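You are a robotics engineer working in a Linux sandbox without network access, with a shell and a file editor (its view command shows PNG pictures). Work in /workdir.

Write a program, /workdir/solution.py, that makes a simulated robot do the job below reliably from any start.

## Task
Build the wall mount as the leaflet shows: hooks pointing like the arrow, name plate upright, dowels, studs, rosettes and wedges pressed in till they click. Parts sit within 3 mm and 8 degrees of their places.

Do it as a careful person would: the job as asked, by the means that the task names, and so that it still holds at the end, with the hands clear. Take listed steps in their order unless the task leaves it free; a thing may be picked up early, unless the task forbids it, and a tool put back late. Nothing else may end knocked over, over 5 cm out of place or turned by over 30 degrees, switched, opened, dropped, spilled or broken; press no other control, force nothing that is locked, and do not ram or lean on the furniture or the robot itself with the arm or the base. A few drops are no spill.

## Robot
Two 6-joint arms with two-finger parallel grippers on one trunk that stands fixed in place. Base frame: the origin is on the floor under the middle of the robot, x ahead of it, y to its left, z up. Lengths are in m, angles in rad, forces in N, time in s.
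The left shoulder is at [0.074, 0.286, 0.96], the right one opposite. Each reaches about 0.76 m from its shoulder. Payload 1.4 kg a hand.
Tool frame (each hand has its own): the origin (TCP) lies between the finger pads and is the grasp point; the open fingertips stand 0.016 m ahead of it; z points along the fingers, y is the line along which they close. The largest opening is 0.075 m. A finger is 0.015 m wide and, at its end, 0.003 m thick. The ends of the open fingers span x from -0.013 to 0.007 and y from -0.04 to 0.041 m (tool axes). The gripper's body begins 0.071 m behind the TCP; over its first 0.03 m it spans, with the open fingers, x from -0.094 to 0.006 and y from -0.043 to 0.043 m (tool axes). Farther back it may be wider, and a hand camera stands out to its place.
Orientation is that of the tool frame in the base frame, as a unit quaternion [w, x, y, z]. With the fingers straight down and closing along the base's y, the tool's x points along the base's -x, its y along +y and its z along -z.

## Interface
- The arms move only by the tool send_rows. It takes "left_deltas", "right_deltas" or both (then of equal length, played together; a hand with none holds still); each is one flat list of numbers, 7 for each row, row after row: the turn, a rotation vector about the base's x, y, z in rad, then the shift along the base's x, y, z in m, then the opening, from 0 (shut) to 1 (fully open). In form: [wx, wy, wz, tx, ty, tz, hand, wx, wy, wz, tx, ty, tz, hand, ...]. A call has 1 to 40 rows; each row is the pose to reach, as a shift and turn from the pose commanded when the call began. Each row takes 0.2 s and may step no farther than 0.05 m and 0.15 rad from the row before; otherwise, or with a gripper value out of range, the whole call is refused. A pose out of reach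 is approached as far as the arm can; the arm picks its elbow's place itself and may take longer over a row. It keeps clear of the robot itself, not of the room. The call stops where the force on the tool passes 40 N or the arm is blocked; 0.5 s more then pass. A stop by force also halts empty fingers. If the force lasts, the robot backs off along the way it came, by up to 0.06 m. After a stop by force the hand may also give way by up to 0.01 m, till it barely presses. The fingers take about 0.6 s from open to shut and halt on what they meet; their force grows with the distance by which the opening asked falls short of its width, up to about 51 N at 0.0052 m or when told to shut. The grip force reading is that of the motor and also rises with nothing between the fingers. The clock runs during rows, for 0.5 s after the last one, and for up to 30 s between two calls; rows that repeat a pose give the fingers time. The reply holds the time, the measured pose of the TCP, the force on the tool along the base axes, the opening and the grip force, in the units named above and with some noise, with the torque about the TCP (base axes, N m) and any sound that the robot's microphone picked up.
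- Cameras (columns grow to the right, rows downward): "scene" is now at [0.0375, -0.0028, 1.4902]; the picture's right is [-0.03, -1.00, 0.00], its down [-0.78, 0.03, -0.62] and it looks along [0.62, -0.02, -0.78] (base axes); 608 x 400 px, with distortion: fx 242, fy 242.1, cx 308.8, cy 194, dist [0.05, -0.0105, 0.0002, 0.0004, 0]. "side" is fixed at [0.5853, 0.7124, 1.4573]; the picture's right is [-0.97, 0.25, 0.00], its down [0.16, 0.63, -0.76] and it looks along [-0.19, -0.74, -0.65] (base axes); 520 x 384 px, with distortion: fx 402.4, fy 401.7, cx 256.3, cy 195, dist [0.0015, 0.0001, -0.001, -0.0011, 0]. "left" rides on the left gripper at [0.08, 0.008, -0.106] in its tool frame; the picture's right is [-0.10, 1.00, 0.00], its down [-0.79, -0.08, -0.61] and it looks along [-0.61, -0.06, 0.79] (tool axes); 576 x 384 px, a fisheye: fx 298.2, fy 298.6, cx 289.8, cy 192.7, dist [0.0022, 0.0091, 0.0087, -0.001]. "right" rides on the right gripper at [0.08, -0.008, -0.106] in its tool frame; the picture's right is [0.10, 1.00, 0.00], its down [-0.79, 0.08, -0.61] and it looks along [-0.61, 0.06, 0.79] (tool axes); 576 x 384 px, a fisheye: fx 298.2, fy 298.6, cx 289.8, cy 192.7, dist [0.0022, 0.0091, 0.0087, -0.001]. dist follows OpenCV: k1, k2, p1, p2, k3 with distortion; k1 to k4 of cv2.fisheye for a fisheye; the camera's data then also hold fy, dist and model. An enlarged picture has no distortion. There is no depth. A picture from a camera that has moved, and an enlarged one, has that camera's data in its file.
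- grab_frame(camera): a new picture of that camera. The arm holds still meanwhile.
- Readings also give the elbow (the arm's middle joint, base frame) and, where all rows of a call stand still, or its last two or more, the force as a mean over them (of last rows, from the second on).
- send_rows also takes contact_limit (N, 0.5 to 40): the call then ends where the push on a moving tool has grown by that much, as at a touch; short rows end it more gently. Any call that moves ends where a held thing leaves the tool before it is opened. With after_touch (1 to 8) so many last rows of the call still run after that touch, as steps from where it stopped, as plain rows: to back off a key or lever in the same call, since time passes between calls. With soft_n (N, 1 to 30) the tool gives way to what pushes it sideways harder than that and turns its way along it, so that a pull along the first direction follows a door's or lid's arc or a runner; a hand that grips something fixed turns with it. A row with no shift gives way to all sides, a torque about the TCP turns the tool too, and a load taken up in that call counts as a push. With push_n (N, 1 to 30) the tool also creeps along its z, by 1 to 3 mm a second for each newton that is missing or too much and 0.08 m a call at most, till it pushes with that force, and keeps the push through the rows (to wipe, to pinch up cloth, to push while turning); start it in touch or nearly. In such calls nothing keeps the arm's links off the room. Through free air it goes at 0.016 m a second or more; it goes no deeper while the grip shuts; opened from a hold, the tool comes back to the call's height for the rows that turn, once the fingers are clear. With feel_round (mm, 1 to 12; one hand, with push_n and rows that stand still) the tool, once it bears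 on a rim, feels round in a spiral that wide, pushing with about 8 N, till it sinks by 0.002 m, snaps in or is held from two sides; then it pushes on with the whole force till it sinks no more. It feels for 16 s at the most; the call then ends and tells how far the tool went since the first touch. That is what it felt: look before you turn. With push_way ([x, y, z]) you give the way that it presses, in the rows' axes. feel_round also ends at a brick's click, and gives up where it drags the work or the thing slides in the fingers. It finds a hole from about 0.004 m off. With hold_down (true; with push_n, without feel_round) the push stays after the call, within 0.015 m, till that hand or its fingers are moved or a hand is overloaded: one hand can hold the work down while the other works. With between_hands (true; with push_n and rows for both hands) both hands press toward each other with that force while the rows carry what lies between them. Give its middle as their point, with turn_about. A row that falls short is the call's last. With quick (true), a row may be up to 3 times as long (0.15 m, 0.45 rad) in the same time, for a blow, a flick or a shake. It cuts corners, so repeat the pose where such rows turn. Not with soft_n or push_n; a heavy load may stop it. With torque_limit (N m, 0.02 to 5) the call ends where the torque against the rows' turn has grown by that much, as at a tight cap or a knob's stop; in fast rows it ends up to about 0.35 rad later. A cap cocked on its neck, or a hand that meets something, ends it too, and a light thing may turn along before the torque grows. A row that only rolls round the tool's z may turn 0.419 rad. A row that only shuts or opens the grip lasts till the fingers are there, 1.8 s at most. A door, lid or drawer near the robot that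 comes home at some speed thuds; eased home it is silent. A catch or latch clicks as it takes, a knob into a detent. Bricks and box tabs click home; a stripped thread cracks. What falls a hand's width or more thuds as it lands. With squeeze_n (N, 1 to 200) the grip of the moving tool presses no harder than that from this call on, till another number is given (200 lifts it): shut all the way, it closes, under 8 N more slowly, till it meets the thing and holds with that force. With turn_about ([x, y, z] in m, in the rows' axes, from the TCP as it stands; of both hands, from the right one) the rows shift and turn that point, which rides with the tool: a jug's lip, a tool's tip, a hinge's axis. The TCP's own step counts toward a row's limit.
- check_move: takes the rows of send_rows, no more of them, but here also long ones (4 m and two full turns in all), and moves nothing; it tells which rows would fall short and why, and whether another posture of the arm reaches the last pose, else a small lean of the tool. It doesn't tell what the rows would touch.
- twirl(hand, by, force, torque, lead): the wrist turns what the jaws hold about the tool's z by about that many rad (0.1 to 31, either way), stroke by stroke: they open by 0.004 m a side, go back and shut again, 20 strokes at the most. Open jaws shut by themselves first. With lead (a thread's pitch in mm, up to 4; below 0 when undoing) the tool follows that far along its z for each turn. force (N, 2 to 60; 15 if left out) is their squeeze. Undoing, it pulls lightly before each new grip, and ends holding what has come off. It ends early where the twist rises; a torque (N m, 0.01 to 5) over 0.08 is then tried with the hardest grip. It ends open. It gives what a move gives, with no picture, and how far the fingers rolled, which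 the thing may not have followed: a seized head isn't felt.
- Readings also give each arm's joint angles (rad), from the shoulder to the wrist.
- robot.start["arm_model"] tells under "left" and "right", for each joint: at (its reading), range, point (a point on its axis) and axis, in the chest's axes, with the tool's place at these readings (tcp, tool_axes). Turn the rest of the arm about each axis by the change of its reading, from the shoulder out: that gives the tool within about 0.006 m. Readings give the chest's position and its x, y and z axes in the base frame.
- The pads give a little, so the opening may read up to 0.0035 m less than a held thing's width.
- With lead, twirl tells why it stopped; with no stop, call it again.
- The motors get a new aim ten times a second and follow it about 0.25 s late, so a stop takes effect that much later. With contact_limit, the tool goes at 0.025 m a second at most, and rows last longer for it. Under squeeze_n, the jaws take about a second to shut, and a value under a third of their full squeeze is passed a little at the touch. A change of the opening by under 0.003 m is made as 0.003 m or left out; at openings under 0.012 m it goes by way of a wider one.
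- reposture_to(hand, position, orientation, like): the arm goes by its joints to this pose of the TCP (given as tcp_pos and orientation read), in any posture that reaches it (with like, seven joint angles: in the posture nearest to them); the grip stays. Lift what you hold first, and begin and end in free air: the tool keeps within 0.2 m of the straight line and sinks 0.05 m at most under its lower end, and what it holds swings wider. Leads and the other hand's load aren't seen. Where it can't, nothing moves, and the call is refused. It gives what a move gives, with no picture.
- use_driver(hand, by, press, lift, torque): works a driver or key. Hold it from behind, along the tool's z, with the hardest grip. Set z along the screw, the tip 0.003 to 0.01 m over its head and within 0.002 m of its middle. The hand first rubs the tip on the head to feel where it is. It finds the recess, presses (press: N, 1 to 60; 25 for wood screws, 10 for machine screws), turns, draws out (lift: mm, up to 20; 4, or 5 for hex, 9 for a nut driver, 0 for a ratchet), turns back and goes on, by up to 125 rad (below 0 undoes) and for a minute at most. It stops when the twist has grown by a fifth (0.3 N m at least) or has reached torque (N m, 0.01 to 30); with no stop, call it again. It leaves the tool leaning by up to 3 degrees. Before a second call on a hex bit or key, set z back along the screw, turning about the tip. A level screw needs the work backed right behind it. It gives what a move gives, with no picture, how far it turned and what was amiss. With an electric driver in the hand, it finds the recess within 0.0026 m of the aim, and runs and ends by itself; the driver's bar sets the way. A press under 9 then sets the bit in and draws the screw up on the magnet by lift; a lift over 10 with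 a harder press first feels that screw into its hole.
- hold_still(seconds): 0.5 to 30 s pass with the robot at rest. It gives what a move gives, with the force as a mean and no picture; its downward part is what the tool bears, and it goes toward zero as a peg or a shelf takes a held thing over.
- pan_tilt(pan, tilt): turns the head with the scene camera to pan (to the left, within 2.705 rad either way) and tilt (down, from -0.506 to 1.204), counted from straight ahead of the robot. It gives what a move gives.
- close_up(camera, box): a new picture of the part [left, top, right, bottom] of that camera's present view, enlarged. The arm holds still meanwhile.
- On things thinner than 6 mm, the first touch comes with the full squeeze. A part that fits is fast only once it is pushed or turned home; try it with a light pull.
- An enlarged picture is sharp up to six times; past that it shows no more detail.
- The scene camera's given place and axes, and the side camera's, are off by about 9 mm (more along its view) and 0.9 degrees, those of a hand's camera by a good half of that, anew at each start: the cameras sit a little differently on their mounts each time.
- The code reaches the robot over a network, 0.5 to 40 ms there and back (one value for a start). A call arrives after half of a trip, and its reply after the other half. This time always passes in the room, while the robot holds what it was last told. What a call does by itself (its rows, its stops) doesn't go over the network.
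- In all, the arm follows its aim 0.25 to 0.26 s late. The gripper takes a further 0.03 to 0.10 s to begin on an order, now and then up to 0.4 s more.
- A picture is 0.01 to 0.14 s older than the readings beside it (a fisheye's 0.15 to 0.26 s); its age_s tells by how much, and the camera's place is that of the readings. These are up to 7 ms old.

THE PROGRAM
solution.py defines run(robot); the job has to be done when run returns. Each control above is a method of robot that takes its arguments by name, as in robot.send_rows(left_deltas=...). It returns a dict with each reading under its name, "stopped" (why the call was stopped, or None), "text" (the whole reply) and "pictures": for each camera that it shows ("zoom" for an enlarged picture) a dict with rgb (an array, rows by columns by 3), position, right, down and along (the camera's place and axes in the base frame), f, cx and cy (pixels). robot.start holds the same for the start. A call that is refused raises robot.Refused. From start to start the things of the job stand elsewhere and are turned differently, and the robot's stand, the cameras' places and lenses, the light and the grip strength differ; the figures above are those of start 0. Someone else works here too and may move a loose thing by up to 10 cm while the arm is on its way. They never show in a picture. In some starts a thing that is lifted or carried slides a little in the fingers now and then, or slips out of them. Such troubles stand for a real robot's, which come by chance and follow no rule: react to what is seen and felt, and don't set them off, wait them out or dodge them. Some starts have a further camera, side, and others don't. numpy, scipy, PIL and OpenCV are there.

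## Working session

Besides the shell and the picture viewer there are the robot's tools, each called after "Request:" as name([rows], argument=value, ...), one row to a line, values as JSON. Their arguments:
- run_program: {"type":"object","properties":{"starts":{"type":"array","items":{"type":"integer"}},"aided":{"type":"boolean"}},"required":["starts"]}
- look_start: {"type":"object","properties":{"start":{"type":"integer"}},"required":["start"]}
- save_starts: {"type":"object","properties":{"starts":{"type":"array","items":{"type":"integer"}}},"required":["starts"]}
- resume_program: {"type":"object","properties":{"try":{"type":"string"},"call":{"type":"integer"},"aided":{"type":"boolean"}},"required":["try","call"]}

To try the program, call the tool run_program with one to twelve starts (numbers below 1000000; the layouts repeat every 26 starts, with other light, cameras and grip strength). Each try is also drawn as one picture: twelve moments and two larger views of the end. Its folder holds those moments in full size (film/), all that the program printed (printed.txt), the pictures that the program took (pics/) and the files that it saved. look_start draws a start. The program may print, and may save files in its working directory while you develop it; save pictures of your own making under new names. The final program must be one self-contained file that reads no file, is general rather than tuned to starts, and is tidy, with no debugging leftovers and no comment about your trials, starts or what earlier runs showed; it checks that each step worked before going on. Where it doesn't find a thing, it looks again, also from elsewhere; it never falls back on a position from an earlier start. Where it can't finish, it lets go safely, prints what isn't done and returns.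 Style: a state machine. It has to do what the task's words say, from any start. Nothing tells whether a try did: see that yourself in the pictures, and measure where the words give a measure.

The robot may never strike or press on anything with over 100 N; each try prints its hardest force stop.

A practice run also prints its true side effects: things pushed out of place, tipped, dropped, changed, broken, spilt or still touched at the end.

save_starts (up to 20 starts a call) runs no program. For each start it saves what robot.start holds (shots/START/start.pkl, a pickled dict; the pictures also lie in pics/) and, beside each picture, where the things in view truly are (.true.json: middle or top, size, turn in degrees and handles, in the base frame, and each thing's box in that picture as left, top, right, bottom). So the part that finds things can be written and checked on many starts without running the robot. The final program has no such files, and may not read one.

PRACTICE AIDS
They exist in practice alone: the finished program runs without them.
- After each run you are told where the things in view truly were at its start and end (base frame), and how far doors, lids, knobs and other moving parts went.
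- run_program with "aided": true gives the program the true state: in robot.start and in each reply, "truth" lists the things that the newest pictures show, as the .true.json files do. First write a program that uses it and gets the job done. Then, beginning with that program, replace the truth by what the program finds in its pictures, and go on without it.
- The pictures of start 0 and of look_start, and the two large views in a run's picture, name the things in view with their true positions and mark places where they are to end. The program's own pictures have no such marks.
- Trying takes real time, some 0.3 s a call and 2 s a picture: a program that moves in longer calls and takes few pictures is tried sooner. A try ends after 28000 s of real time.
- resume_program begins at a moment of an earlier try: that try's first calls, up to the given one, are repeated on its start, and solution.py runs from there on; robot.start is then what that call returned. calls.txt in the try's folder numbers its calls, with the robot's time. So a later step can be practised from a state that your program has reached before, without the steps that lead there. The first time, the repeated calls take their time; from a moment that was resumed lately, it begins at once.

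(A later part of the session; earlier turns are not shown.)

```bash
cd /workdir; cat src/00_head.py src/05_dev.py src/62_holding.py src/65_bench.py
```

```text
"""Builds the wall mount of the leaflet with two arms."""
import enum
import functools
import itertools
from collections import Counter, namedtuple
from types import SimpleNamespace

import cv2
import numpy as np
from scipy.ndimage import median_filter
from scipy.optimize import least_squares
from scipy.spatial import ConvexHull, cKDTree
from scipy.spatial.transform import Rotation

MM = 0.001
DEG = np.pi / 180
EX, EY, EZ = np.eye(3)
HANDS = ("left", "right")
import pickle, time, os  # dev
np.set_printoptions(precision=3, suppress=True, linewidth=220)  # dev
LOG = [None]  # dev
def log(*a):  # dev
    if LOG[0] is None: LOG[0] = open("log.txt", "w", buffering=1) if "runs" in os.getcwd() else __import__("sys").stdout  # dev
    __import__('builtins').print(*[round(float(v), 3) if isinstance(v, (float, np.floating)) else v for v in a], file=LOG[0])  # dev
def short(d): return "[%s | %s]" % (" ".join("%.1f" % v for v in d[:3] * 1000), " ".join("%.1f" % v for v in d[3:] / DEG))  # dev
CALLS = [0]; TRUTH = [None]; FAULTS = np.random.default_rng(); DROP = [False]  # dev
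def inject(rig, arm, poses):  # dev
    """Practice only: lets the part fall somewhere along a carry, as a slip would."""  # dev
    wanted, DROP[0] = DROP[0], False  # dev
    if not wanted or not os.path.exists("/workdir/inject.txt") or FAULTS.random() > float(open("/workdir/inject.txt").read()): return False  # dev
    k = min(int(FAULTS.uniform(0.3, 0.95) * len(poses)), len(poses) - 3, 37); log("INJECT at row", k, "of", len(poses))  # dev
    steps = difference(np.array(poses[:k + 2]), arm.commanded)  # dev
    rig.call("send_rows", **{arm.hand + "_deltas": np.c_[steps[:, 3:], steps[:, :3], np.r_[np.zeros(k), [min(1, arm.gap / FULL_GAP + .15)] * 2]].ravel().tolist()})  # dev
    arm.commanded = arm.read; rig.set_gap(arm, 0); return True  # dev
def trace(control, arguments, rig):  # dev
    CALLS[0] += 1; r = rig.reply  # dev
    if r.get("truth") and arguments.get("camera") == "scene" and control == "grab_frame": TRUTH[0] = r["truth"]  # dev
    if control in ("grab_frame", "close_up"): return log("  #%d" % CALLS[0], control, arguments["camera"])  # dev
    extra = [l for l in r["text"].split("\n") if not l.startswith(("left", "right", "chest", "head", "clock", "truth", "stops so far"))]  # dev
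    for a in rig.arms:  # dev
        rows = arguments.get(a.hand + "_deltas")  # dev
        if rows: log("  #%d t%.0f" % (CALLS[0], r["clock"]), a.hand, len(rows) // 7, {k: (np.round(v, 2).tolist()) for k, v in arguments.items() if "deltas" not in k} or "", "at", (a.pose_at(a.q)[:3, 3] * 1000).round(1), "F", r[a.hand + "_wrist_force"], "gap %.1f/%.0f" % (a.gap * 1000, r[a.hand + "_grip_force"]), *[e[:150] for e in extra[:2]])  # dev
STARTED = time.time()  # dev
SAID = []  # dev
def print(*a, **k):  # dev
    if "runs" not in os.getcwd(): return __import__("builtins").print(*a, **k)  # dev
    log("SAY", *a); SAID.append(a)  # dev
    if str(a[0]).startswith(("Done", "Not done")): __import__("builtins").print(*a, "said", len(SAID) - 1, "calls", CALLS[0], "%.0f s" % (time.time() - STARTED))  # dev
BEFORE = {}  # dev
def give_up(job, kind):  # dev
    limit = float(open("/workdir/limit.txt").read()) if os.path.exists("/workdir/limit.txt") else 99  # dev
    if job.counts["troubles"] - BEFORE.setdefault(kind, job.counts["troubles"]) < limit: return False  # dev
    log("GIVE UP", kind.name); STAGES[:] = [s for s in STAGES if s[0].kind is not kind and kind not in s[0].guides]; return True  # dev
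def lean(T): return "%+.0f/%.0f" % (np.arccos(-T[2, 2]) / DEG * np.sign(-T[2, 0] + 1e-9), np.arctan2(-T[0, 1], T[1, 1]) / DEG)  # dev
def snap(tag, view, items, scale=None, others=()):  # dev
    if "runs" not in os.getcwd(): return  # dev
    os.makedirs("dbg", exist_ok=True)  # dev
    scale = scale or (2 if view.fisheye else 1)  # dev
    im = cv2.resize(view.rgb, None, fx=scale, fy=scale, interpolation=cv2.INTER_CUBIC)  # dev
    for s, T in items:  # dev
        for u in view.project(outline(view, s, T, others).points):  # dev
            cv2.circle(im, (int((u[0] + .5) * scale * 16 - 8), int((u[1] + .5) * scale * 16 - 8)), 16, (0, 255, 0), -1, cv2.LINE_AA, 4)  # dev
    cv2.imwrite("dbg/%04d_%s.jpg" % (CALLS[0], tag), im[:, :, ::-1], [cv2.IMWRITE_JPEG_QUALITY, 85])  # dev
    if tag != "stock":  # dev
        names = {id(k.shape): k.name for k in KINDS} | {id(TRAY): "tray", id(LEAFLET): "leaflet"}  # dev
        named = lambda L: [(names.get(id(s)) or round(float(np.abs(s.corners[:, 1]).min() * 2000)), T) for s, T in L]  # dev
        with open("fits.pkl", "ab") as f: pickle.dump(dict(call=CALLS[0], tag=tag, shot=view.shot, pose=view.pose, items=named(items), others=named(others)), f)  # dev
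class Keeper(pickle.Pickler):  # dev
    def persistent_id(self, o):  # dev
        if isinstance(o, Kind): return ("kind", KINDS.index(o))  # dev
        if isinstance(o, Place): return ("place", PLACES.index(o))  # dev
        if isinstance(o, Arm): return ("arm", HANDS.index(o.hand))  # dev
        if isinstance(o, Part): return ("part", id(o), KINDS.index(o.kind), o.pose, o.place and PLACES.index(o.place), o.home, o.seen_closely, o.doubtful)  # dev
def checkpoint(job, state):  # dev
    if "runs" not in os.getcwd() or job.bench is None: return  # dev
    b = job.bench; tr = job.transfer and tuple(job.transfer._replace(source=tuple(job.transfer.source), target=tuple(job.transfer.target)))  # dev
    d = dict(state=state.name, call=CALLS[0], parts=b.parts, failures=b.failures, doubts=b.doubts, truth=TRUTH[0], leaflet=b.leaflet[0][1], head=job.rig.head.pose, shot=job.rig.head.picture, clicked=job.rig.clicked,  # dev
             arms=[{k: v for k, v in a.__dict__.items() if k != "linkage"} for a in job.rig.arms], arm=job.arm, part=job.part, transfer=tr, target=job.target and tuple(job.target), held=job.held, counts=dict(job.counts))  # dev
    with open("states.pkl", "ab") as f: Keeper(f).dump(d)  # dev
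def load_state(job, folder, call, state=None):  # dev
    made = {}  # dev
    class Loader(pickle.Unpickler):  # dev
        def persistent_load(self, p):  # dev
            if p[0] == "part":  # dev
                part = made.setdefault(p[1], Part(KINDS[p[2]], p[3])); part.pose, part.place, part.home, part.seen_closely = p[3], None if p[4] is None else PLACES[p[4]], p[5], p[6]; part.doubtful = len(p) > 7 and p[7]  # dev
                return part  # dev
            return {"kind": KINDS, "place": PLACES, "arm": job.rig.arms}[p[0]][p[1]]  # dev
    with open(folder + "/states.pkl", "rb") as f:  # dev
        while True:  # dev
            made.clear(); d = Loader(f).load()  # dev
            if d["call"] == call and state in (None, d["state"]): break  # dev
    for a, k in zip(job.rig.arms, d["arms"]): a.__dict__.update(k)  # dev
    job.rig.head = View({**d["shot"], "rgb": np.zeros((400, 608, 3), np.uint8)}); job.rig.head.pose = d["head"]; job.rig.clicked = d["clicked"]  # dev
    job.bench = Bench(job.rig.arms[0].base, d["leaflet"]); job.bench.parts, job.bench.failures, job.bench.doubts, TRUTH[0] = d["parts"], d["failures"], d.get("doubts", []), d.get("truth")  # dev
    t = d["transfer"]; job.transfer = t and Transfer(*t[:4], Station(*t[4]), Station(*t[5]), *t[6:])  # dev
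    job.arm, job.part, job.target, job.held, job.counts = d["arm"], d["part"], d["target"] and Station(*d["target"]), d["held"], Counter(d["counts"])  # dev
    CALLS[0] = call  # dev
    return State[d["state"]]  # dev
def resumed(job, state):  # dev
    if not os.path.exists("/workdir/resume.txt"): return state  # dev
    folder, call, *name = open("/workdir/resume.txt").read().split(); os.remove("/workdir/resume.txt")  # dev
    return load_state(job, "/workdir/runs/" + folder, int(call), *name)  # dev
# ---------------------------------------------------------------- parts in the fingers

# The reaches of a fit to a close-up, from round to round.
FINE = (2 * MM, 1 * MM, 0.5 * MM, 0.35 * MM)


def resting_moves(part):
    """How far a loose part is likely to be from where it was seen."""
    level = any(abs(part.pose[2, :3] @ rest.pose[2, :3]) > 0.995 for rest in part.kind.rests[:2])
    spins = is_round(part.kind) and abs(part.pose[2, 2]) > 0.97
    return likely_moves(2 * MM, (0.3 if level else 1.5) * MM, (1 if level else 4) * DEG, 1e-4 if spins else 5 * DEG)


def pinched(held, grip):
    """Where a part that lies between open fingers at held comes to lie when they shut on it in about that grip."""
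    pad = pose(EZ * 0.01)
    return nudged(inverse(grip), difference(held @ grip @ pad, pad) * (1, 0, 1, 0, 1, 0), pad[:3, 3])


def fit_in_fingers(view, shape, T, tool, others):
    """Fits a held part, which may have slid and turned between the pads. Returns its pose and the edges' support."""
    x, y, z = tool[:3, :3].T
    across, none = unit(np.cross(y, apply(T, shape.middle) - view.eye)), np.zeros(3)

    def fit(start, side, depth, turn, reaches):
        moves = [(*across * side, *none), (*np.cross(y, across) * depth, *none), (*y * 0.7 * MM, *none),
                 (*none, *y * turn), (*none, *x * 2 * DEG), (*none, *z * 1 * DEG)]
        U, weights = fit_pose([view], shape, start, np.array(moves), others, reaches)
        return U, weights.sum() / (len(weights) + 3)

    U, support = fit(T, 1.5 * MM, 0.8 * MM, 2 * DEG, FINE)
    far, turn = apart(U, T)
    if support > 0.62 and far < 1.2 * MM and turn < 3 * DEG:
        return U, support
    pad = apply(tool, EZ * 0.01)
    starts = [nudged(T, np.r_[across * side * MM, y * angle * DEG], pad)
              for side in (0, -3.5, 3.5, -7, 7) for angle in (0, -8, 8, -16, 16)]
    rough = best_first(Guess(*fit(V, 3 * MM, 3 * MM, 6 * DEG, (3 * MM, 1.5 * MM))[::-1]) for V in starts)
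    V, better = max((fit(V, 3 * MM, 4 * MM, 6 * DEG, FINE[1:] + FINE[2:]) for _, V in rough[:4]), key=lambda f: f[1])
    log("  slid?", short(difference(U, T)), support, short(difference(V, T)), better)  # dev
    return (V, better) if better > support + 0.05 else (U, support)


def fits_mouth(kind, miss, slack):
    """Whether a part that is off by this shift and turn will go into its place."""
    x, y, _, roll, pitch, yaw = np.abs(miss) / slack
    along, across, length = {HOOK: (1.5, 0.4, 12), BATTEN: (0.9, 1.0, 79), PLATE: (0.7, 0.7, 31),
                             WEDGE: (0.7, 1.0, 0)}.get(kind, (0.7, 0.7, 0))
    return x < along * MM and y + length * MM * yaw < across * MM and max(roll, pitch) < 1.5 * DEG
# ---------------------------------------------------------------- the things on the table

class Bench:
    """What is known about the table and the parts on it."""
    FINDING_ORDER = (BATTEN, HOOK, PLATE, WEDGE, ROSETTE, STUD, DOWEL)

    def __init__(self, base, leaflet):
        self.leaflet = [(LEAFLET, leaflet)]
        self.ground = BARE_TRAY.plus(self.leaflet)
        self.ground.fill(apply(base, box_corners((-0.2, 0.172), (-0.44, 0.44), [0])), 0.125)
        self.ground.fill(box_corners((-1, 1), (-1, WALL), [0]), 1)
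        self.parts, self.failures, self.doubts = [], [], []
        self.calm, self.count_when_calm = None, 0

    def things(self, without=None):
        return shapes_of(part for part in self.parts if part is not without)

    def relief(self, without=None):
        return self.ground.plus(self.things(without))

    def surroundings(self, part):
        return Surroundings(self.relief(part), self.failures)

    def loose(self, kind=None):
        return [part for part in self.parts if part.place is None and kind in (None, part.kind)]

    def missing(self, kind):
        return kind.count - sum(part.kind is kind for part in self.parts)

    def open_places(self):
        """The empty places of the first step that has any."""
        taken = [part.place for part in self.parts]
        return next(filter(None, ([place for place in stage if place not in taken] for stage in STAGES)), [])

    def place_taken_by(self, part):
        """The empty place in which a loose part stands already, or None."""
        return next((place for place in self.open_places() if place.kind is part.kind and place.takes(part.pose)), None)

    def take_stock(self, view, covers=(), hints=()):
        """Checks the loose parts against a view straight down, and looks for those that are missing.

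        A view without covers is the head camera's; it is compared with the last one that showed no fewer parts.
        """
        finder = Finder(view, [part for part in self.parts if part.place], [*self.leaflet, *covers], self.doubts,
                        None if covers else self.calm)
        for part in sorted(self.loose(), key=lambda part: np.linalg.norm(part.middle - view.eye)):
            merit = finder.confirm(part)
            unchanged = not covers and part.seen_closely and finder.unchanged(part)
            if merit is None or merit > 0.3 or unchanged or covers and part.seen_closely:
                finder.accept(part)
            if merit is None or merit < 0.5: log("confirm", part.kind.name, part.middle / MM, merit, unchanged)  # dev
        self.parts = finder.parts
        known = len(self.parts)
        for sure in (True, False):
            for kind in filter(self.missing, self.FINDING_ORDER):
                least = 0.45 if sure else min(0.1 + 0.05 * sum(part.kind is kind for part in self.doubts), 0.4)
                finder.find(kind, self.missing(kind), least, hints)
        for part in self.parts[known:]:
            part.doubtful = part.merit < 0.5 or self.calm is not None and not covers
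        if not covers and len(self.parts) - sum(part.doubtful for part in self.parts) >= self.count_when_calm:
            self.calm, self.count_when_calm = finder.evidence.light, sum(not part.doubtful for part in self.parts)
        for part in self.parts[known:]: log("found", part.kind.name, part.merit, (part.middle / MM).round(1), part.pose[:3, 2].round(2), yaw_of(part.pose) / DEG)  # dev
        if len(self.parts) != known or known < 19: snap("stock", view, self.things(), 1)  # dev

    def guides_of(self, place):
        """The parts through and along which a part goes into this place."""
        placed = sorted((part for part in self.parts if part.place), key=lambda part: apart(part.pose, place.pose)[0])
        return [next(part for part in placed if part.kind is kind) for kind in place.guides]

    def play_at(self, place):
        """The shift and turn by which a place goes along with its guide."""
        if not place.guides:
            return np.zeros(6)
        guide = self.guides_of(place)[0]
        step = difference(guide.pose @ inverse(guide.place.pose) @ place.pose, place.pose)
        return step * (1, 1, 0, 0, 0, 1) * (0.4 if place.kind is STUD else 1)

    def next_transfer(self, places, arms):
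        """The best next move of a part toward these places; None if there is none. Strays on the board go first."""
        kind = places[0].kind
        strays = [part for part in self.loose() if TRAY.solids[1].covers(part.skin, 3 * MM)]
        for part in strays:
            transfer = plan_transfer(part, places if part.kind is kind else [], arms, self.surroundings(part), 4)
            if transfer:
                return transfer
        best = None
        for most, enough in ((1, 2.3), (4, 3.9)):
            for part in self.loose(kind):
                transfer = plan_transfer(part, places, arms, self.surroundings(part), most)
                if transfer and (best is None or transfer.cost < best.cost):
                    best = transfer
                if best and best.cost < enough:
                    return best
            if best and best.cost < 3.9:
                break
        return best
```

```bash
cd /workdir; cat src/58_planning.py src/46_grips.py
```

```text
# ---------------------------------------------------------------- planning

# From roomy to tight: the play of each open finger, the room at its side in mm, the room below it, and the cost.
ROOMS = ((7 * MM, 4, 2.5 * MM, 0.0), (4.5 * MM, 2, 1.5 * MM, 0.35), (2.5 * MM, 1, 0.7 * MM, 1.1),
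         (2 * MM, 0, 0.0, 4.0))
# How unsure it is to put a part down in each of its rests for a new grip; None where that isn't done.
UNSURE = {DOWEL: (0.3, 0.5), BATTEN: (0.2, None, None), PLATE: (0.2, 0.6, None), STUD: (None, 0.8, 0.8),
          ROSETTE: (0.3, 0.3, 0.6, 0.6), HOOK: (0.2, 0.3, 0.3, 0.3, None, None), WEDGE: (0.9, 0.3, None, None)}

Station = namedtuple("Station", "pose tool play place")
Transfer = namedtuple("Transfer", "arm part width retreat source target cost")


class Surroundings:
    """The things that a hand has to keep clear of, and the tool poses at which something has gone wrong."""

    def __init__(self, relief, failures=()):
        self.relief, self.failures = relief, failures
        self.grown = [relief.grown(side) for _, side, _, _ in ROOMS]

    def room(self, tools, widths, retreats):
        """For each tool pose, the first of ROOMS that it has, also on its way back; len(ROOMS) if none."""
        def clear(chosen, k, points, shares):
            for share in shares:
                poses = (tools[chosen] @ pose(np.outer(retreats[chosen], -EZ * share))).astype(np.float32)
                chosen = chosen[self.grown[k].clearance(apply(poses, points)) > ROOMS[k][2]]
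            return chosen

        found = np.full(len(tools), len(ROOMS))
        for width in np.unique(widths):
            chosen = np.flatnonzero((widths == width) & (self.grown[0].clearance(wrist_points(tools)) > 0))
            for k in reversed(range(len(ROOMS))):
                gap = round((width + 2 * ROOMS[k][0]) / MM)
                chosen = clear(chosen, k, finger_points(gap, round(width / MM)), (0, 0.5, 1))
                if k >= 2:
                    chosen = clear(chosen, 0 if k == 2 else k, body_points(gap + (6 if k == 2 else 0)), (0, 1))
                found[chosen] = k
        return found

    def drawbacks(self, tools, points):
        """What it costs at each tool pose that the camera doesn't see these points, or that it has failed before."""
        costs = 1 - self.relief.openness(tools[:, :3] @ CAMERA, points[::len(points) // 9 + 1])
        for failure in self.failures:
            near = np.flatnonzero(np.linalg.norm(tools[:, :3, 3] - failure[:3, 3], axis=1) < 0.03)
            if len(near):
                far, turn = apart(tools[near], failure)
                costs[near] += 1.5 * np.exp(-(far / 0.015) ** 2 - (turn / 0.3) ** 2)
        return costs

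    def free_spots(self, radius, count, highest):
        """Level spots up to that height with that much room around them, roomiest first, as (x, y, z)."""
        heights = self.relief.heights[::2, ::2]
        level = (cv2.dilate(heights, None) - cv2.erode(heights, None) < MM) & (heights < highest + MM)
        x, y = np.moveaxis(np.moveaxis(np.indices(heights.shape), 0, -1) * 2 * MM + Relief.CORNER, -1, 0)
        level &= (x > MAT[0]) & (x < MAT[1]) & (np.abs(y) < MAT[2] + 0.1)
        room = cv2.distanceTransform(level.astype(np.uint8), cv2.DIST_L2, 3) * 2 * MM
        merit = np.where(room > radius, np.minimum(room, radius + 0.02) - 0.04 * np.hypot(x + 0.1, y) + 1, 0)
        spots = []
        while len(spots) < count and merit.max() > 0:
            best = np.unravel_index(merit.argmax(), merit.shape)
            spots.append((x[best], y[best], heights[best]))
            merit[np.hypot(x - x[best], y - y[best]) < 0.06] = 0
        return spots


def strain(arm, tools):
    """The cost of each tool pose for an arm: infinite out of reach, and rising toward the joints' limits."""
    margin = arm.margin(tools)
    return np.where(margin > 0.06, 0.5 * np.maximum(1 - margin / 0.4, 0) ** 2, np.inf)


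class Stop:
    """A pose of a part, with what it costs each arm to hold it there in each grip."""

    def __init__(self, kind, grips, T, arms, toll=0.0, place=None, rise=0.02):
        poses = alike(kind, T)
        self.kind, self.pose, self.toll, self.place, self.grips = kind, T, toll, place, grips
        up = poses[:, 2, :3]
        level = (np.abs(up @ grips.poses[:, :3, 1].T) < 0.52) & (up @ grips.poses[:, :3, 2].T < -0.4)
        which, self.grip = np.nonzero(level)
        self.poses = poses[which]
        self.tools = self.poses @ grips.poses[self.grip]
        floor = TABLE if place or toll == 0 else apply(T, kind.shape.corners)[:, 2].min()
        self.keep((self.tools[:, 2, :3] @ GRIPPER_CORNERS.T).min(1) + self.tools[:, 2, 3] > floor + 0.7 * MM)
        self.costs = np.array([np.maximum(strain(arm, self.tools), strain(arm, shifted(self.tools, EZ * rise)))
                               for arm in arms]) + 0.3 * (1 - self.tools[:, 2, 2] ** 2) * (2 if place else 1)
        self.rooms = None
        self.tabulate()

    def keep(self, chosen):
        self.grip, self.poses, self.tools = self.grip[chosen], self.poses[chosen], self.tools[chosen]

    def tabulate(self):
        reached = np.isfinite(self.costs).any(0)
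        self.keep(reached)
        self.costs = self.costs[:, reached]
        self.rooms = None if self.rooms is None else self.rooms[reached]
        self.table = np.full((len(self.costs), len(self.grips.poses)), np.inf, np.float32)
        for row, costs in zip(self.table, self.costs):
            np.minimum.at(row, self.grip, costs)

    def check(self, surroundings):
        """Adds what the things around cost; until then, the costs are hopeful."""
        self.rooms = surroundings.room(self.tools, self.grips.widths[self.grip], self.grips.retreats[self.grip])
        self.costs = self.costs + np.array([room[3] for room in ROOMS] + [np.inf])[self.rooms]
        self.tabulate()
        self.costs += 0.6 * surroundings.drawbacks(self.tools, apply(self.pose, self.kind.shape.skin))
        self.tabulate()

    def station(self, arm_index, grip):
        best = np.where(self.grip == grip, self.costs[arm_index], np.inf).argmin()
        return Station(self.poses[best], self.tools[best], ROOMS[self.rooms[best]][0], self.place)


def stops_between(kind, grips, arms, surroundings, on_board=True):
    """The poses in which a part may be put down to be taken anew; a pale one would hardly show on the board."""
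    highest = BOARD if on_board and kind.colour != "pale" else 0
    stops = [Stop(kind, grips, T, arms, 0.4) for T in kind.seats
             if surroundings.relief.clearance(apply(T, kind.shape.skin)) > -MM]
    for rest, toll in zip(kind.rests, UNSURE[kind]):
        if toll is not None:
            radius = np.linalg.norm(apply(rest.pose, kind.shape.corners)[:, :2], axis=1).max()
            for spot in surroundings.free_spots(min(radius, 0.045) + 8 * MM, 12, highest):
                for yaw in np.arange(0, max(rest.period, 0.1) - 0.01, np.pi / 6):
                    T = flat_pose(*spot, yaw) @ rest.pose
                    if surroundings.grown[0].clearance(apply(T, kind.shape.skin)) > -MM:
                        stops.append(Stop(kind, grips, T, arms, toll))
    return stops


def stops_at(places, grips, arms):
    """The poses in which a part may be let go at these places; short of home, it has to be pressed afterwards."""
    return [Stop(place.kind, grips, shifted(place.pose, EZ * short), arms, 0.8 * (short > 0) + short * 90, place,
                 place.travel + 5 * MM - short)
            for place in places for short in np.arange(0, place.travel - 4 * MM if place.clicks else MM, 3 * MM)]


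def cheapest_route(start, stops, goals, surroundings, most):
    """The cost and the legs (arm's index, grip, stop, next stop) of the best way to a goal in so many legs at most."""
    weakness, nodes = start.grips.weakness + 1, [start, *stops, *goals]
    tolls = np.array([node.toll for node in nodes], np.float32)
    tables = np.array([node.table for node in nodes]).reshape(len(nodes), -1)
    while True:
        left = np.where(np.arange(len(nodes)) > len(stops), tolls, np.inf)
        choices = []
        for _ in range(most):
            ahead = np.flatnonzero(np.isfinite(left))
            onward = tables[ahead] + left[ahead, None]
            totals = tables + (onward.min(0, initial=np.inf) + np.tile(weakness, 2)).astype(np.float32)
            choices.append((totals.argmin(1), ahead[onward.argmin(0)] if len(ahead) else None))
            left = np.where(np.arange(len(nodes)) > len(stops), tolls, totals.min(1) + tolls)
        if not np.isfinite(left[0]):
            return np.inf, []
        legs, visited = [], [0]
        for holds, targets in reversed(choices):
            if visited[-1] <= len(stops):
                hold = holds[visited[-1]]
                legs.append((*divmod(hold, len(weakness)), nodes[visited[-1]], nodes[targets[hold]]))
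                visited.append(targets[hold])
        unchecked = [k for k in set(visited) if nodes[k].rooms is None]
        if not unchecked:
            return left[0], legs
        for k in unchecked:
            nodes[k].check(surroundings)
            tables[k] = nodes[k].table.ravel()


def plan_transfer(part, places, arms, surroundings, most):
    """The first leg of the best way to bring a part to one of the places, or off the board if none are given."""
    kind, grips = part.kind, grips_of(part.kind)
    start = Stop(kind, grips, part.pose, arms)
    start.check(surroundings)
    if not len(start.tools):
        return None
    stops = stops_between(kind, grips, arms, surroundings) if most > 1 and places else []
    goals = stops_at(places, grips, arms) if places else stops_between(kind, grips, arms, surroundings, on_board=False)
    cost, legs = cheapest_route(start, stops, goals, surroundings, most)
    if not legs:
        return None
    log("route", kind.name, cost, [(int(a), (t.pose[:3, 3] / MM).round().tolist(), round(float(t.pose[2, 2]), 1)) for a, _, _, t in legs])  # dev
    arm, grip, source, target = legs[0]
    return Transfer(arms[arm], part, grips.widths[grip], grips.retreats[grip],
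                    source.station(arm, grip), target.station(arm, grip), cost)


def plan_release(transfer, held, places, surroundings):
    """Where to let go of a part that lies in the tool frame at held: at one of the places, else on a free spot."""
    kind, arms = transfer.part.kind, [transfer.arm]
    grips = SimpleNamespace(poses=inverse(held)[None], widths=np.array([transfer.width]),
                            retreats=np.array([transfer.retreat]))
    for stops in (lambda: stops_at(places, grips, arms), lambda: stops_between(kind, grips, arms, surroundings)):
        stops = [stop for stop in stops() if len(stop.tools)]
        for stop in stops:
            stop.check(surroundings)
        best = min(stops, key=lambda stop: stop.toll + stop.table.min(), default=None)
        if best and len(best.tools):
            return best.station(0, 0)
    return None


def cheapest_pose(arms, tools, costs):
    """The arm and the tool pose with the least of these costs; None if all are infinite."""
    arm, best = np.unravel_index(costs.argmin(), costs.shape)
    return (arms[arm], tools[best]) if np.isfinite(costs[arm, best]) else None


def plan_look(part, arms, surroundings):
    """The arm and the tool pose from which its camera sees a part best; None if there is none."""
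    yaws, tilts, backs = box_corners(np.arange(-150, 151, 15) * DEG, np.arange(-20, 61, 10) * DEG, (0.075, 0.11, 0.15)).T
    tools = np.array([tool_pose(part.middle, yaw, tilt) @ pose((-0.015, 0, -back))
                      for yaw, tilt, back in zip(yaws, tilts, backs)])
    costs = np.array([strain(arm, tools) for arm in arms]) + tilts ** 2 + 6 * backs
    clear = np.minimum(*map(surroundings.grown[0].clearance, (apply(tools, hand_points(FULL_GAP)), wrist_points(tools))))
    return cheapest_pose(arms, tools, np.where(clear > 0.015, costs + 2 * surroundings.drawbacks(tools, part.skin), np.inf))


def plan_touch(spot, gap, arms, surroundings, stroke=np.zeros(3)):
    """The arm and the tool pose with which a fingertip bears on a spot and can go on by the stroke; None if none can.

    With a gap, the fingers stand one behind the other along x, and the farther one bears.
    """
    tools = []
    for yaw, tilt, lean in itertools.product(np.arange(-150, 151, 15), np.arange(-30, 51, 5), np.arange(-45, 46, 5)):
        T = tool_pose((0, 0, 0), yaw * DEG, tilt * DEG) @ pose(R=rotation(EX * lean * DEG))
        if T[2, 2] < -0.6 and (not gap or abs(yaw) == 90):
            sides = gap / 2 + np.array([0, 3 * MM]) if gap else np.array([-3, 3]) * MM
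            corners = apply(T, box_corners((FINGER[0, 1], FINGER_EDGE), sides * np.sign(T[0, 1] + 1e-9), [TIP]))
            lowness = np.exp((corners[:, 2].min() - corners[:, 2]) / MM)
            tools.append(shifted(T, spot - np.average(corners, 0, lowness)))
    tools = np.array(tools)
    ways = [shifted(tools, by) for by in (0, stroke / 2, stroke, EZ * 0.02)]
    costs = np.array([np.max([strain(arm, way) for way in ways], axis=0) for arm in arms])
    costs += 2 * (1 - tools[:, 2, 2] ** 2) + 0.1 * (tools[:, 0, 0] + 1) + 0.3 * surroundings.drawbacks(tools, spot[None])
    fingers, body = finger_points(round(gap / MM), round(gap / MM)), body_points(round(gap / MM))
    tolls = np.full(len(tools), np.inf)
    for grown, (_, _, below, toll) in reversed(list(zip(surroundings.grown[:3], ROOMS))):
        clear = [np.minimum(grown.clearance(apply(way, fingers)), surroundings.grown[0].clearance(apply(way, body)))
                 for way in ways[:3 if stroke.any() else 1]]
        tolls[np.min(clear, axis=0) > below] = toll
    return cheapest_pose(arms, tools, costs + tolls)


def plan_drag(part, arms, surroundings):
    """The arm, the tool pose and the stroke with which a fingertip drags a part into the open; None if none can."""
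    skin, relief = part.skin, surroundings.relief
    top = skin[(skin[:, 2] - np.linalg.norm((skin - part.middle)[:, :2], axis=1)).argmax()]
    crowding = Relief(cv2.GaussianBlur(np.maximum(relief.heights - np.float32(skin[:, 2].min()), 0), (0, 0), 25))
    strokes = [stroke for length in (0.02, 0.04) for stroke in drum(0, 0, length, [0])
               if relief.clearance(skin + np.linspace(stroke / 8, stroke, 8)[:, None]).min() > -1.5 * MM]
    strokes.sort(key=lambda stroke: crowding.at(top + stroke) + 0.02 * np.linalg.norm((top + stroke)[:2] - (-0.12, 0)))
    for stroke in strokes[:4]:
        found = plan_touch(top, 0.0, arms, surroundings, stroke)
        if found:
            return *found, stroke
    return None
# ---------------------------------------------------------------- grips and places

PAD = np.array([(7, 16), (-5, 16), (-28, -9), (7, -9)], np.float32)
PAD_SPOTS = np.array([(3.5, 12.5), (-2.5, 12.5), (1, 11), (0.5, 7), (-2, 2)]) * MM


class Grips:
    """The ways to hold a kind of part: tool poses in the part's frame, their widths and their weakness, and
    how far back along the fingers the hand is clear of the part.

    Each pinch is the axis along which the fingers close, the width there, the corners of the faces that the pads
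    may bear on, and the points on which to put the pads. Lengths are in millimetres.
    """

    def __init__(self, kind, pinches):
        found = []
        for axis, width, (low, high), anchors in pinches:
            face = box_corners(*[np.arange(a, b + 0.1, 0.7) for a, b in zip(low, high)]) * MM
            face = face[::len(face) // 1500 + 1]
            for anchor, angle, (x, z) in itertools.product(anchors, np.arange(-180, 180, 5) * DEG, PAD_SPOTS):
                along = rotation(axis * angle) @ -(EX if axis[2] else EZ)
                T = pose(np.array(anchor) * MM, np.column_stack([np.cross(axis, along), axis, along])) @ pose((-x, 0, -z))
                hold = self.hold(apply(inverse(T), face)[:, ::2] / MM)
                skin = apply(inverse(T), kind.shape.skin)
                if hold > 2.5 and self.fits(skin, width * MM):
                    nearest = skin[np.abs(skin[:, 0]) < 0.012, 2].min()
                    weakness = 1.5 * max(1 - hold / 13, 0) ** 2 + 0.6 * abs(axis[2])
                    found.append((T, width * MM, weakness, TIP - nearest + 0.01))
        self.poses, self.widths, self.weakness, self.retreats = map(np.array, zip(*found))

    @staticmethod
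    def hold(face):
        """How far the face stretches over the pad, leaving out the pad's border."""
        normals = unit(np.roll(PAD, -1, 0) - PAD) @ [(0, 1), (-1, 0)]
        covered = face[(face @ normals.T - (PAD * normals).sum(1) > 1.5).all(1)]
        return np.linalg.norm(np.ptp(covered, axis=0)) if len(covered) else 0.0

    @staticmethod
    def fits(skin, width):
        """Whether the gripper can come in along its fingers without touching the part."""
        x, y, z = skin.T
        far, thick = (np.interp(-z, -FINGER[:, 0], FINGER[:, column]) for column in (1, 2))
        beside = (np.abs(y) > width / 2 + 0.3 * MM) & (np.abs(y) < width / 2 + thick + 0.01)
        beside &= (z < TIP + 2 * MM) & (x < FINGER_EDGE + 2 * MM) & (x > far - 3 * MM)
        return not (beside | ((z < -0.05) & (x < 0.02)) | ((z < -0.09) & (x < 0.11))).any()


def along_z(*heights):
    return [(0, 0, z) for z in heights]


def end_on(length, x, y):
    """The pinches that hold a part by its two ends."""
    return [(way * EZ, length, ((-x, -y, length / 2), (x, y, length / 2)), along_z(length / 2)) for way in (1, -1)]


PINCHES = {
    DOWEL: [(EY, 12, ((0, 0, 1.5), (0, 0, 32.5)), along_z(17, 23, 29)), end_on(34, 3, 3)[0]],
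    BATTEN: [(EY, 40, ((-45, 0, 0), (45, 0, 14)), [(x, 0, z) for x in (-15, 0, 15) for z in (7, 10)]),
             (EX, 49.2, ((0, -10, 0), (0, 10, 14)), [(0, y, z) for y in (-2.5, 0, 2.5) for z in (9, 12)])],
    PLATE: [(way * EX, 32, ((0, -30, 0), (0, 30, 9)), [(0, y, z) for y in (-8, 8) for z in (5, 7.5)])
            for way in (1, -1)],
    STUD: [(EY, 14, ((0, 0, 19), (0, 0, 27)), along_z(21, 23, 25)), *end_on(30, 2, 2)],
    ROSETTE: [(EY, 28, ((0, 0, 11), (0, 0, 20)), along_z(13.5, 15.5, 17.5)), *end_on(26, 2, 2)],
    HOOK: [pinch for way in (1, -1) for pinch in (
        (way * EY, 19, ((-12, 0, 0), (12, 0, 68)), along_z(35, 48, 59)),
        (way * EX, 24, ((0, -9.5, 0), (0, 9.5, 49)), along_z(24, 33)),
        (way * EX, 40, ((8, -9.5, 58), (8, 9.5, 62)), [(8, 0, 58)]))],
    WEDGE: [(EY, 18, ((-3.5, 0, 11), (3.5, 0, 36)), [(0, 0, 22), (0, 0, 31), (-1.5, 0, 33), (-3, 0, 33)]),
            (EX, 7, ((0, -9, 11), (0, 9, 36)), along_z(22, 30)), *end_on(36, 2, 8)]}


@functools.lru_cache(maxsize=None)
def grips_of(kind):
    return Grips(kind, PINCHES[kind])


def is_round(kind):
    return kind.rests[0].period == 0


def alike(kind, T):
    """The poses in which the part would fill the same space as at T, as far as they matter for a grip."""
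    spins = [0] if kind in (PLATE, HOOK) else [0, np.pi]
    if is_round(kind) and abs(T[2, 2]) > 0.97:
        spins = np.arange(24) * np.pi / 12
    elif is_round(kind):
        T = T @ flat_pose(0, 0, 0, np.arctan2(T[2, 1], T[2, 0]))
    poses = [T @ flat_pose(0, 0, 0, spin) for spin in spins]
    if kind in (DOWEL, BATTEN):
        poses += [U @ pose(2 * kind.shape.middle, rotation(EY * np.pi)) for U in poses]
    return np.array(poses)


def turned_over(kind, T):
    """The poses that may be mistaken for T from afar, since the part fills much the same box in them."""
    level = unit(T[:3, np.abs(T[2, :3]).argmin()] * (1, 1, 0))
    axes = [EZ, level, np.cross(EZ, level)] if kind in (STUD, ROSETTE, HOOK, WEDGE) else []
    return [nudged(T, np.r_[0, 0, 0, axis * np.pi], apply(T, kind.shape.middle)) for axis in axes]


class Place:
    """Where a part belongs: its pose there, how far it slides in from above, and whether it clicks.

    Its guides are the kind of part through which it goes, and then the kind along which it slides.
    """

    def __init__(self, kind, x, y, z, travel, clicks=False, guides=()):
        self.kind, self.pose, self.travel, self.clicks, self.guides = kind, flat_pose(x, y, z), travel, clicks, guides

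    def mouth(self, height):
        """The pose at that height over the one in which the part begins to enter; in a slot, that is farther back."""
        behind = {HOOK: 1.5 * MM, WEDGE: 0.7 * MM + max(height - 3 * MM, 0) / 2}.get(self.kind, 0)
        return shifted(self.pose, (-behind, 0, self.travel + height))

    @property
    def last_rim(self):
        """The part's height below which it has passed the mouths of all its holes."""
        return BOARD if self.kind is STUD else self.pose[2, 3] + self.travel

    def nearest(self, T):
        """Of the poses that fill the same space as T, the one that is turned most like this place."""
        poses = alike(self.kind, T)
        best = poses[apart(poses, self.pose)[1].argmin()]
        return best @ flat_pose(0, 0, 0, -yaw_of(best)) if is_round(self.kind) else best

    def takes(self, T):
        """Whether a part at T is in this place, though maybe not yet all the way down."""
        step = difference(self.nearest(T), self.pose)
        spots = np.c_[STUD_HOLES, (0, 0)] if self.kind is PLATE else np.zeros((1, 3))
        aside = np.linalg.norm((apply(self.nearest(T), spots) - apply(self.pose, spots))[:, :2], axis=1).max()
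        return (aside < (1.5 if self.kind is PLATE else 3) * MM and -3 * MM < step[2] < max(self.travel - 2 * MM, 2 * MM)
                and np.linalg.norm(step[3:]) < (7 if step[2] < 2 * MM else 14) * DEG)


SLOTS = [(x, y) for x in (0.041, -0.041) for y in (0.075, -0.075)]
# The leaflet's steps. Within a step, far places come before near ones, whose parts would be in the hand's way.
STAGES = [[Place(DOWEL, x, y, 6 * MM, 13 * MM, True) for x, y in DOWEL_HOLES[:2]],
          [Place(DOWEL, x, y, 6 * MM, 13 * MM, True) for x, y in DOWEL_HOLES[2:]],
          [Place(BATTEN, 0, y, BOARD, 21 * MM) for y in (0.075, -0.075)],
          [Place(PLATE, 0, 0, BOARD, 0)],
          [Place(STUD, x, y, 9 * MM, 19 * MM, True, [PLATE]) for x, y in STUD_HOLES],
          [Place(ROSETTE, x, y, 8 * MM, 11 * MM, True) for x, y in ROSETTE_HOLES],
          [Place(HOOK, x + 3.4 * MM, y, BOARD, 14 * MM, guides=[BATTEN]) for x, y in SLOTS[:2]],
          [Place(HOOK, x + 3.4 * MM, y, BOARD, 14 * MM, guides=[BATTEN]) for x, y in SLOTS[2:]],
          [Place(WEDGE, x - 12.5 * MM, y, BOARD, 14 * MM, True, [BATTEN, HOOK]) for x, y in SLOTS]]
PLACES = [place for stage in STAGES for place in stage]
```

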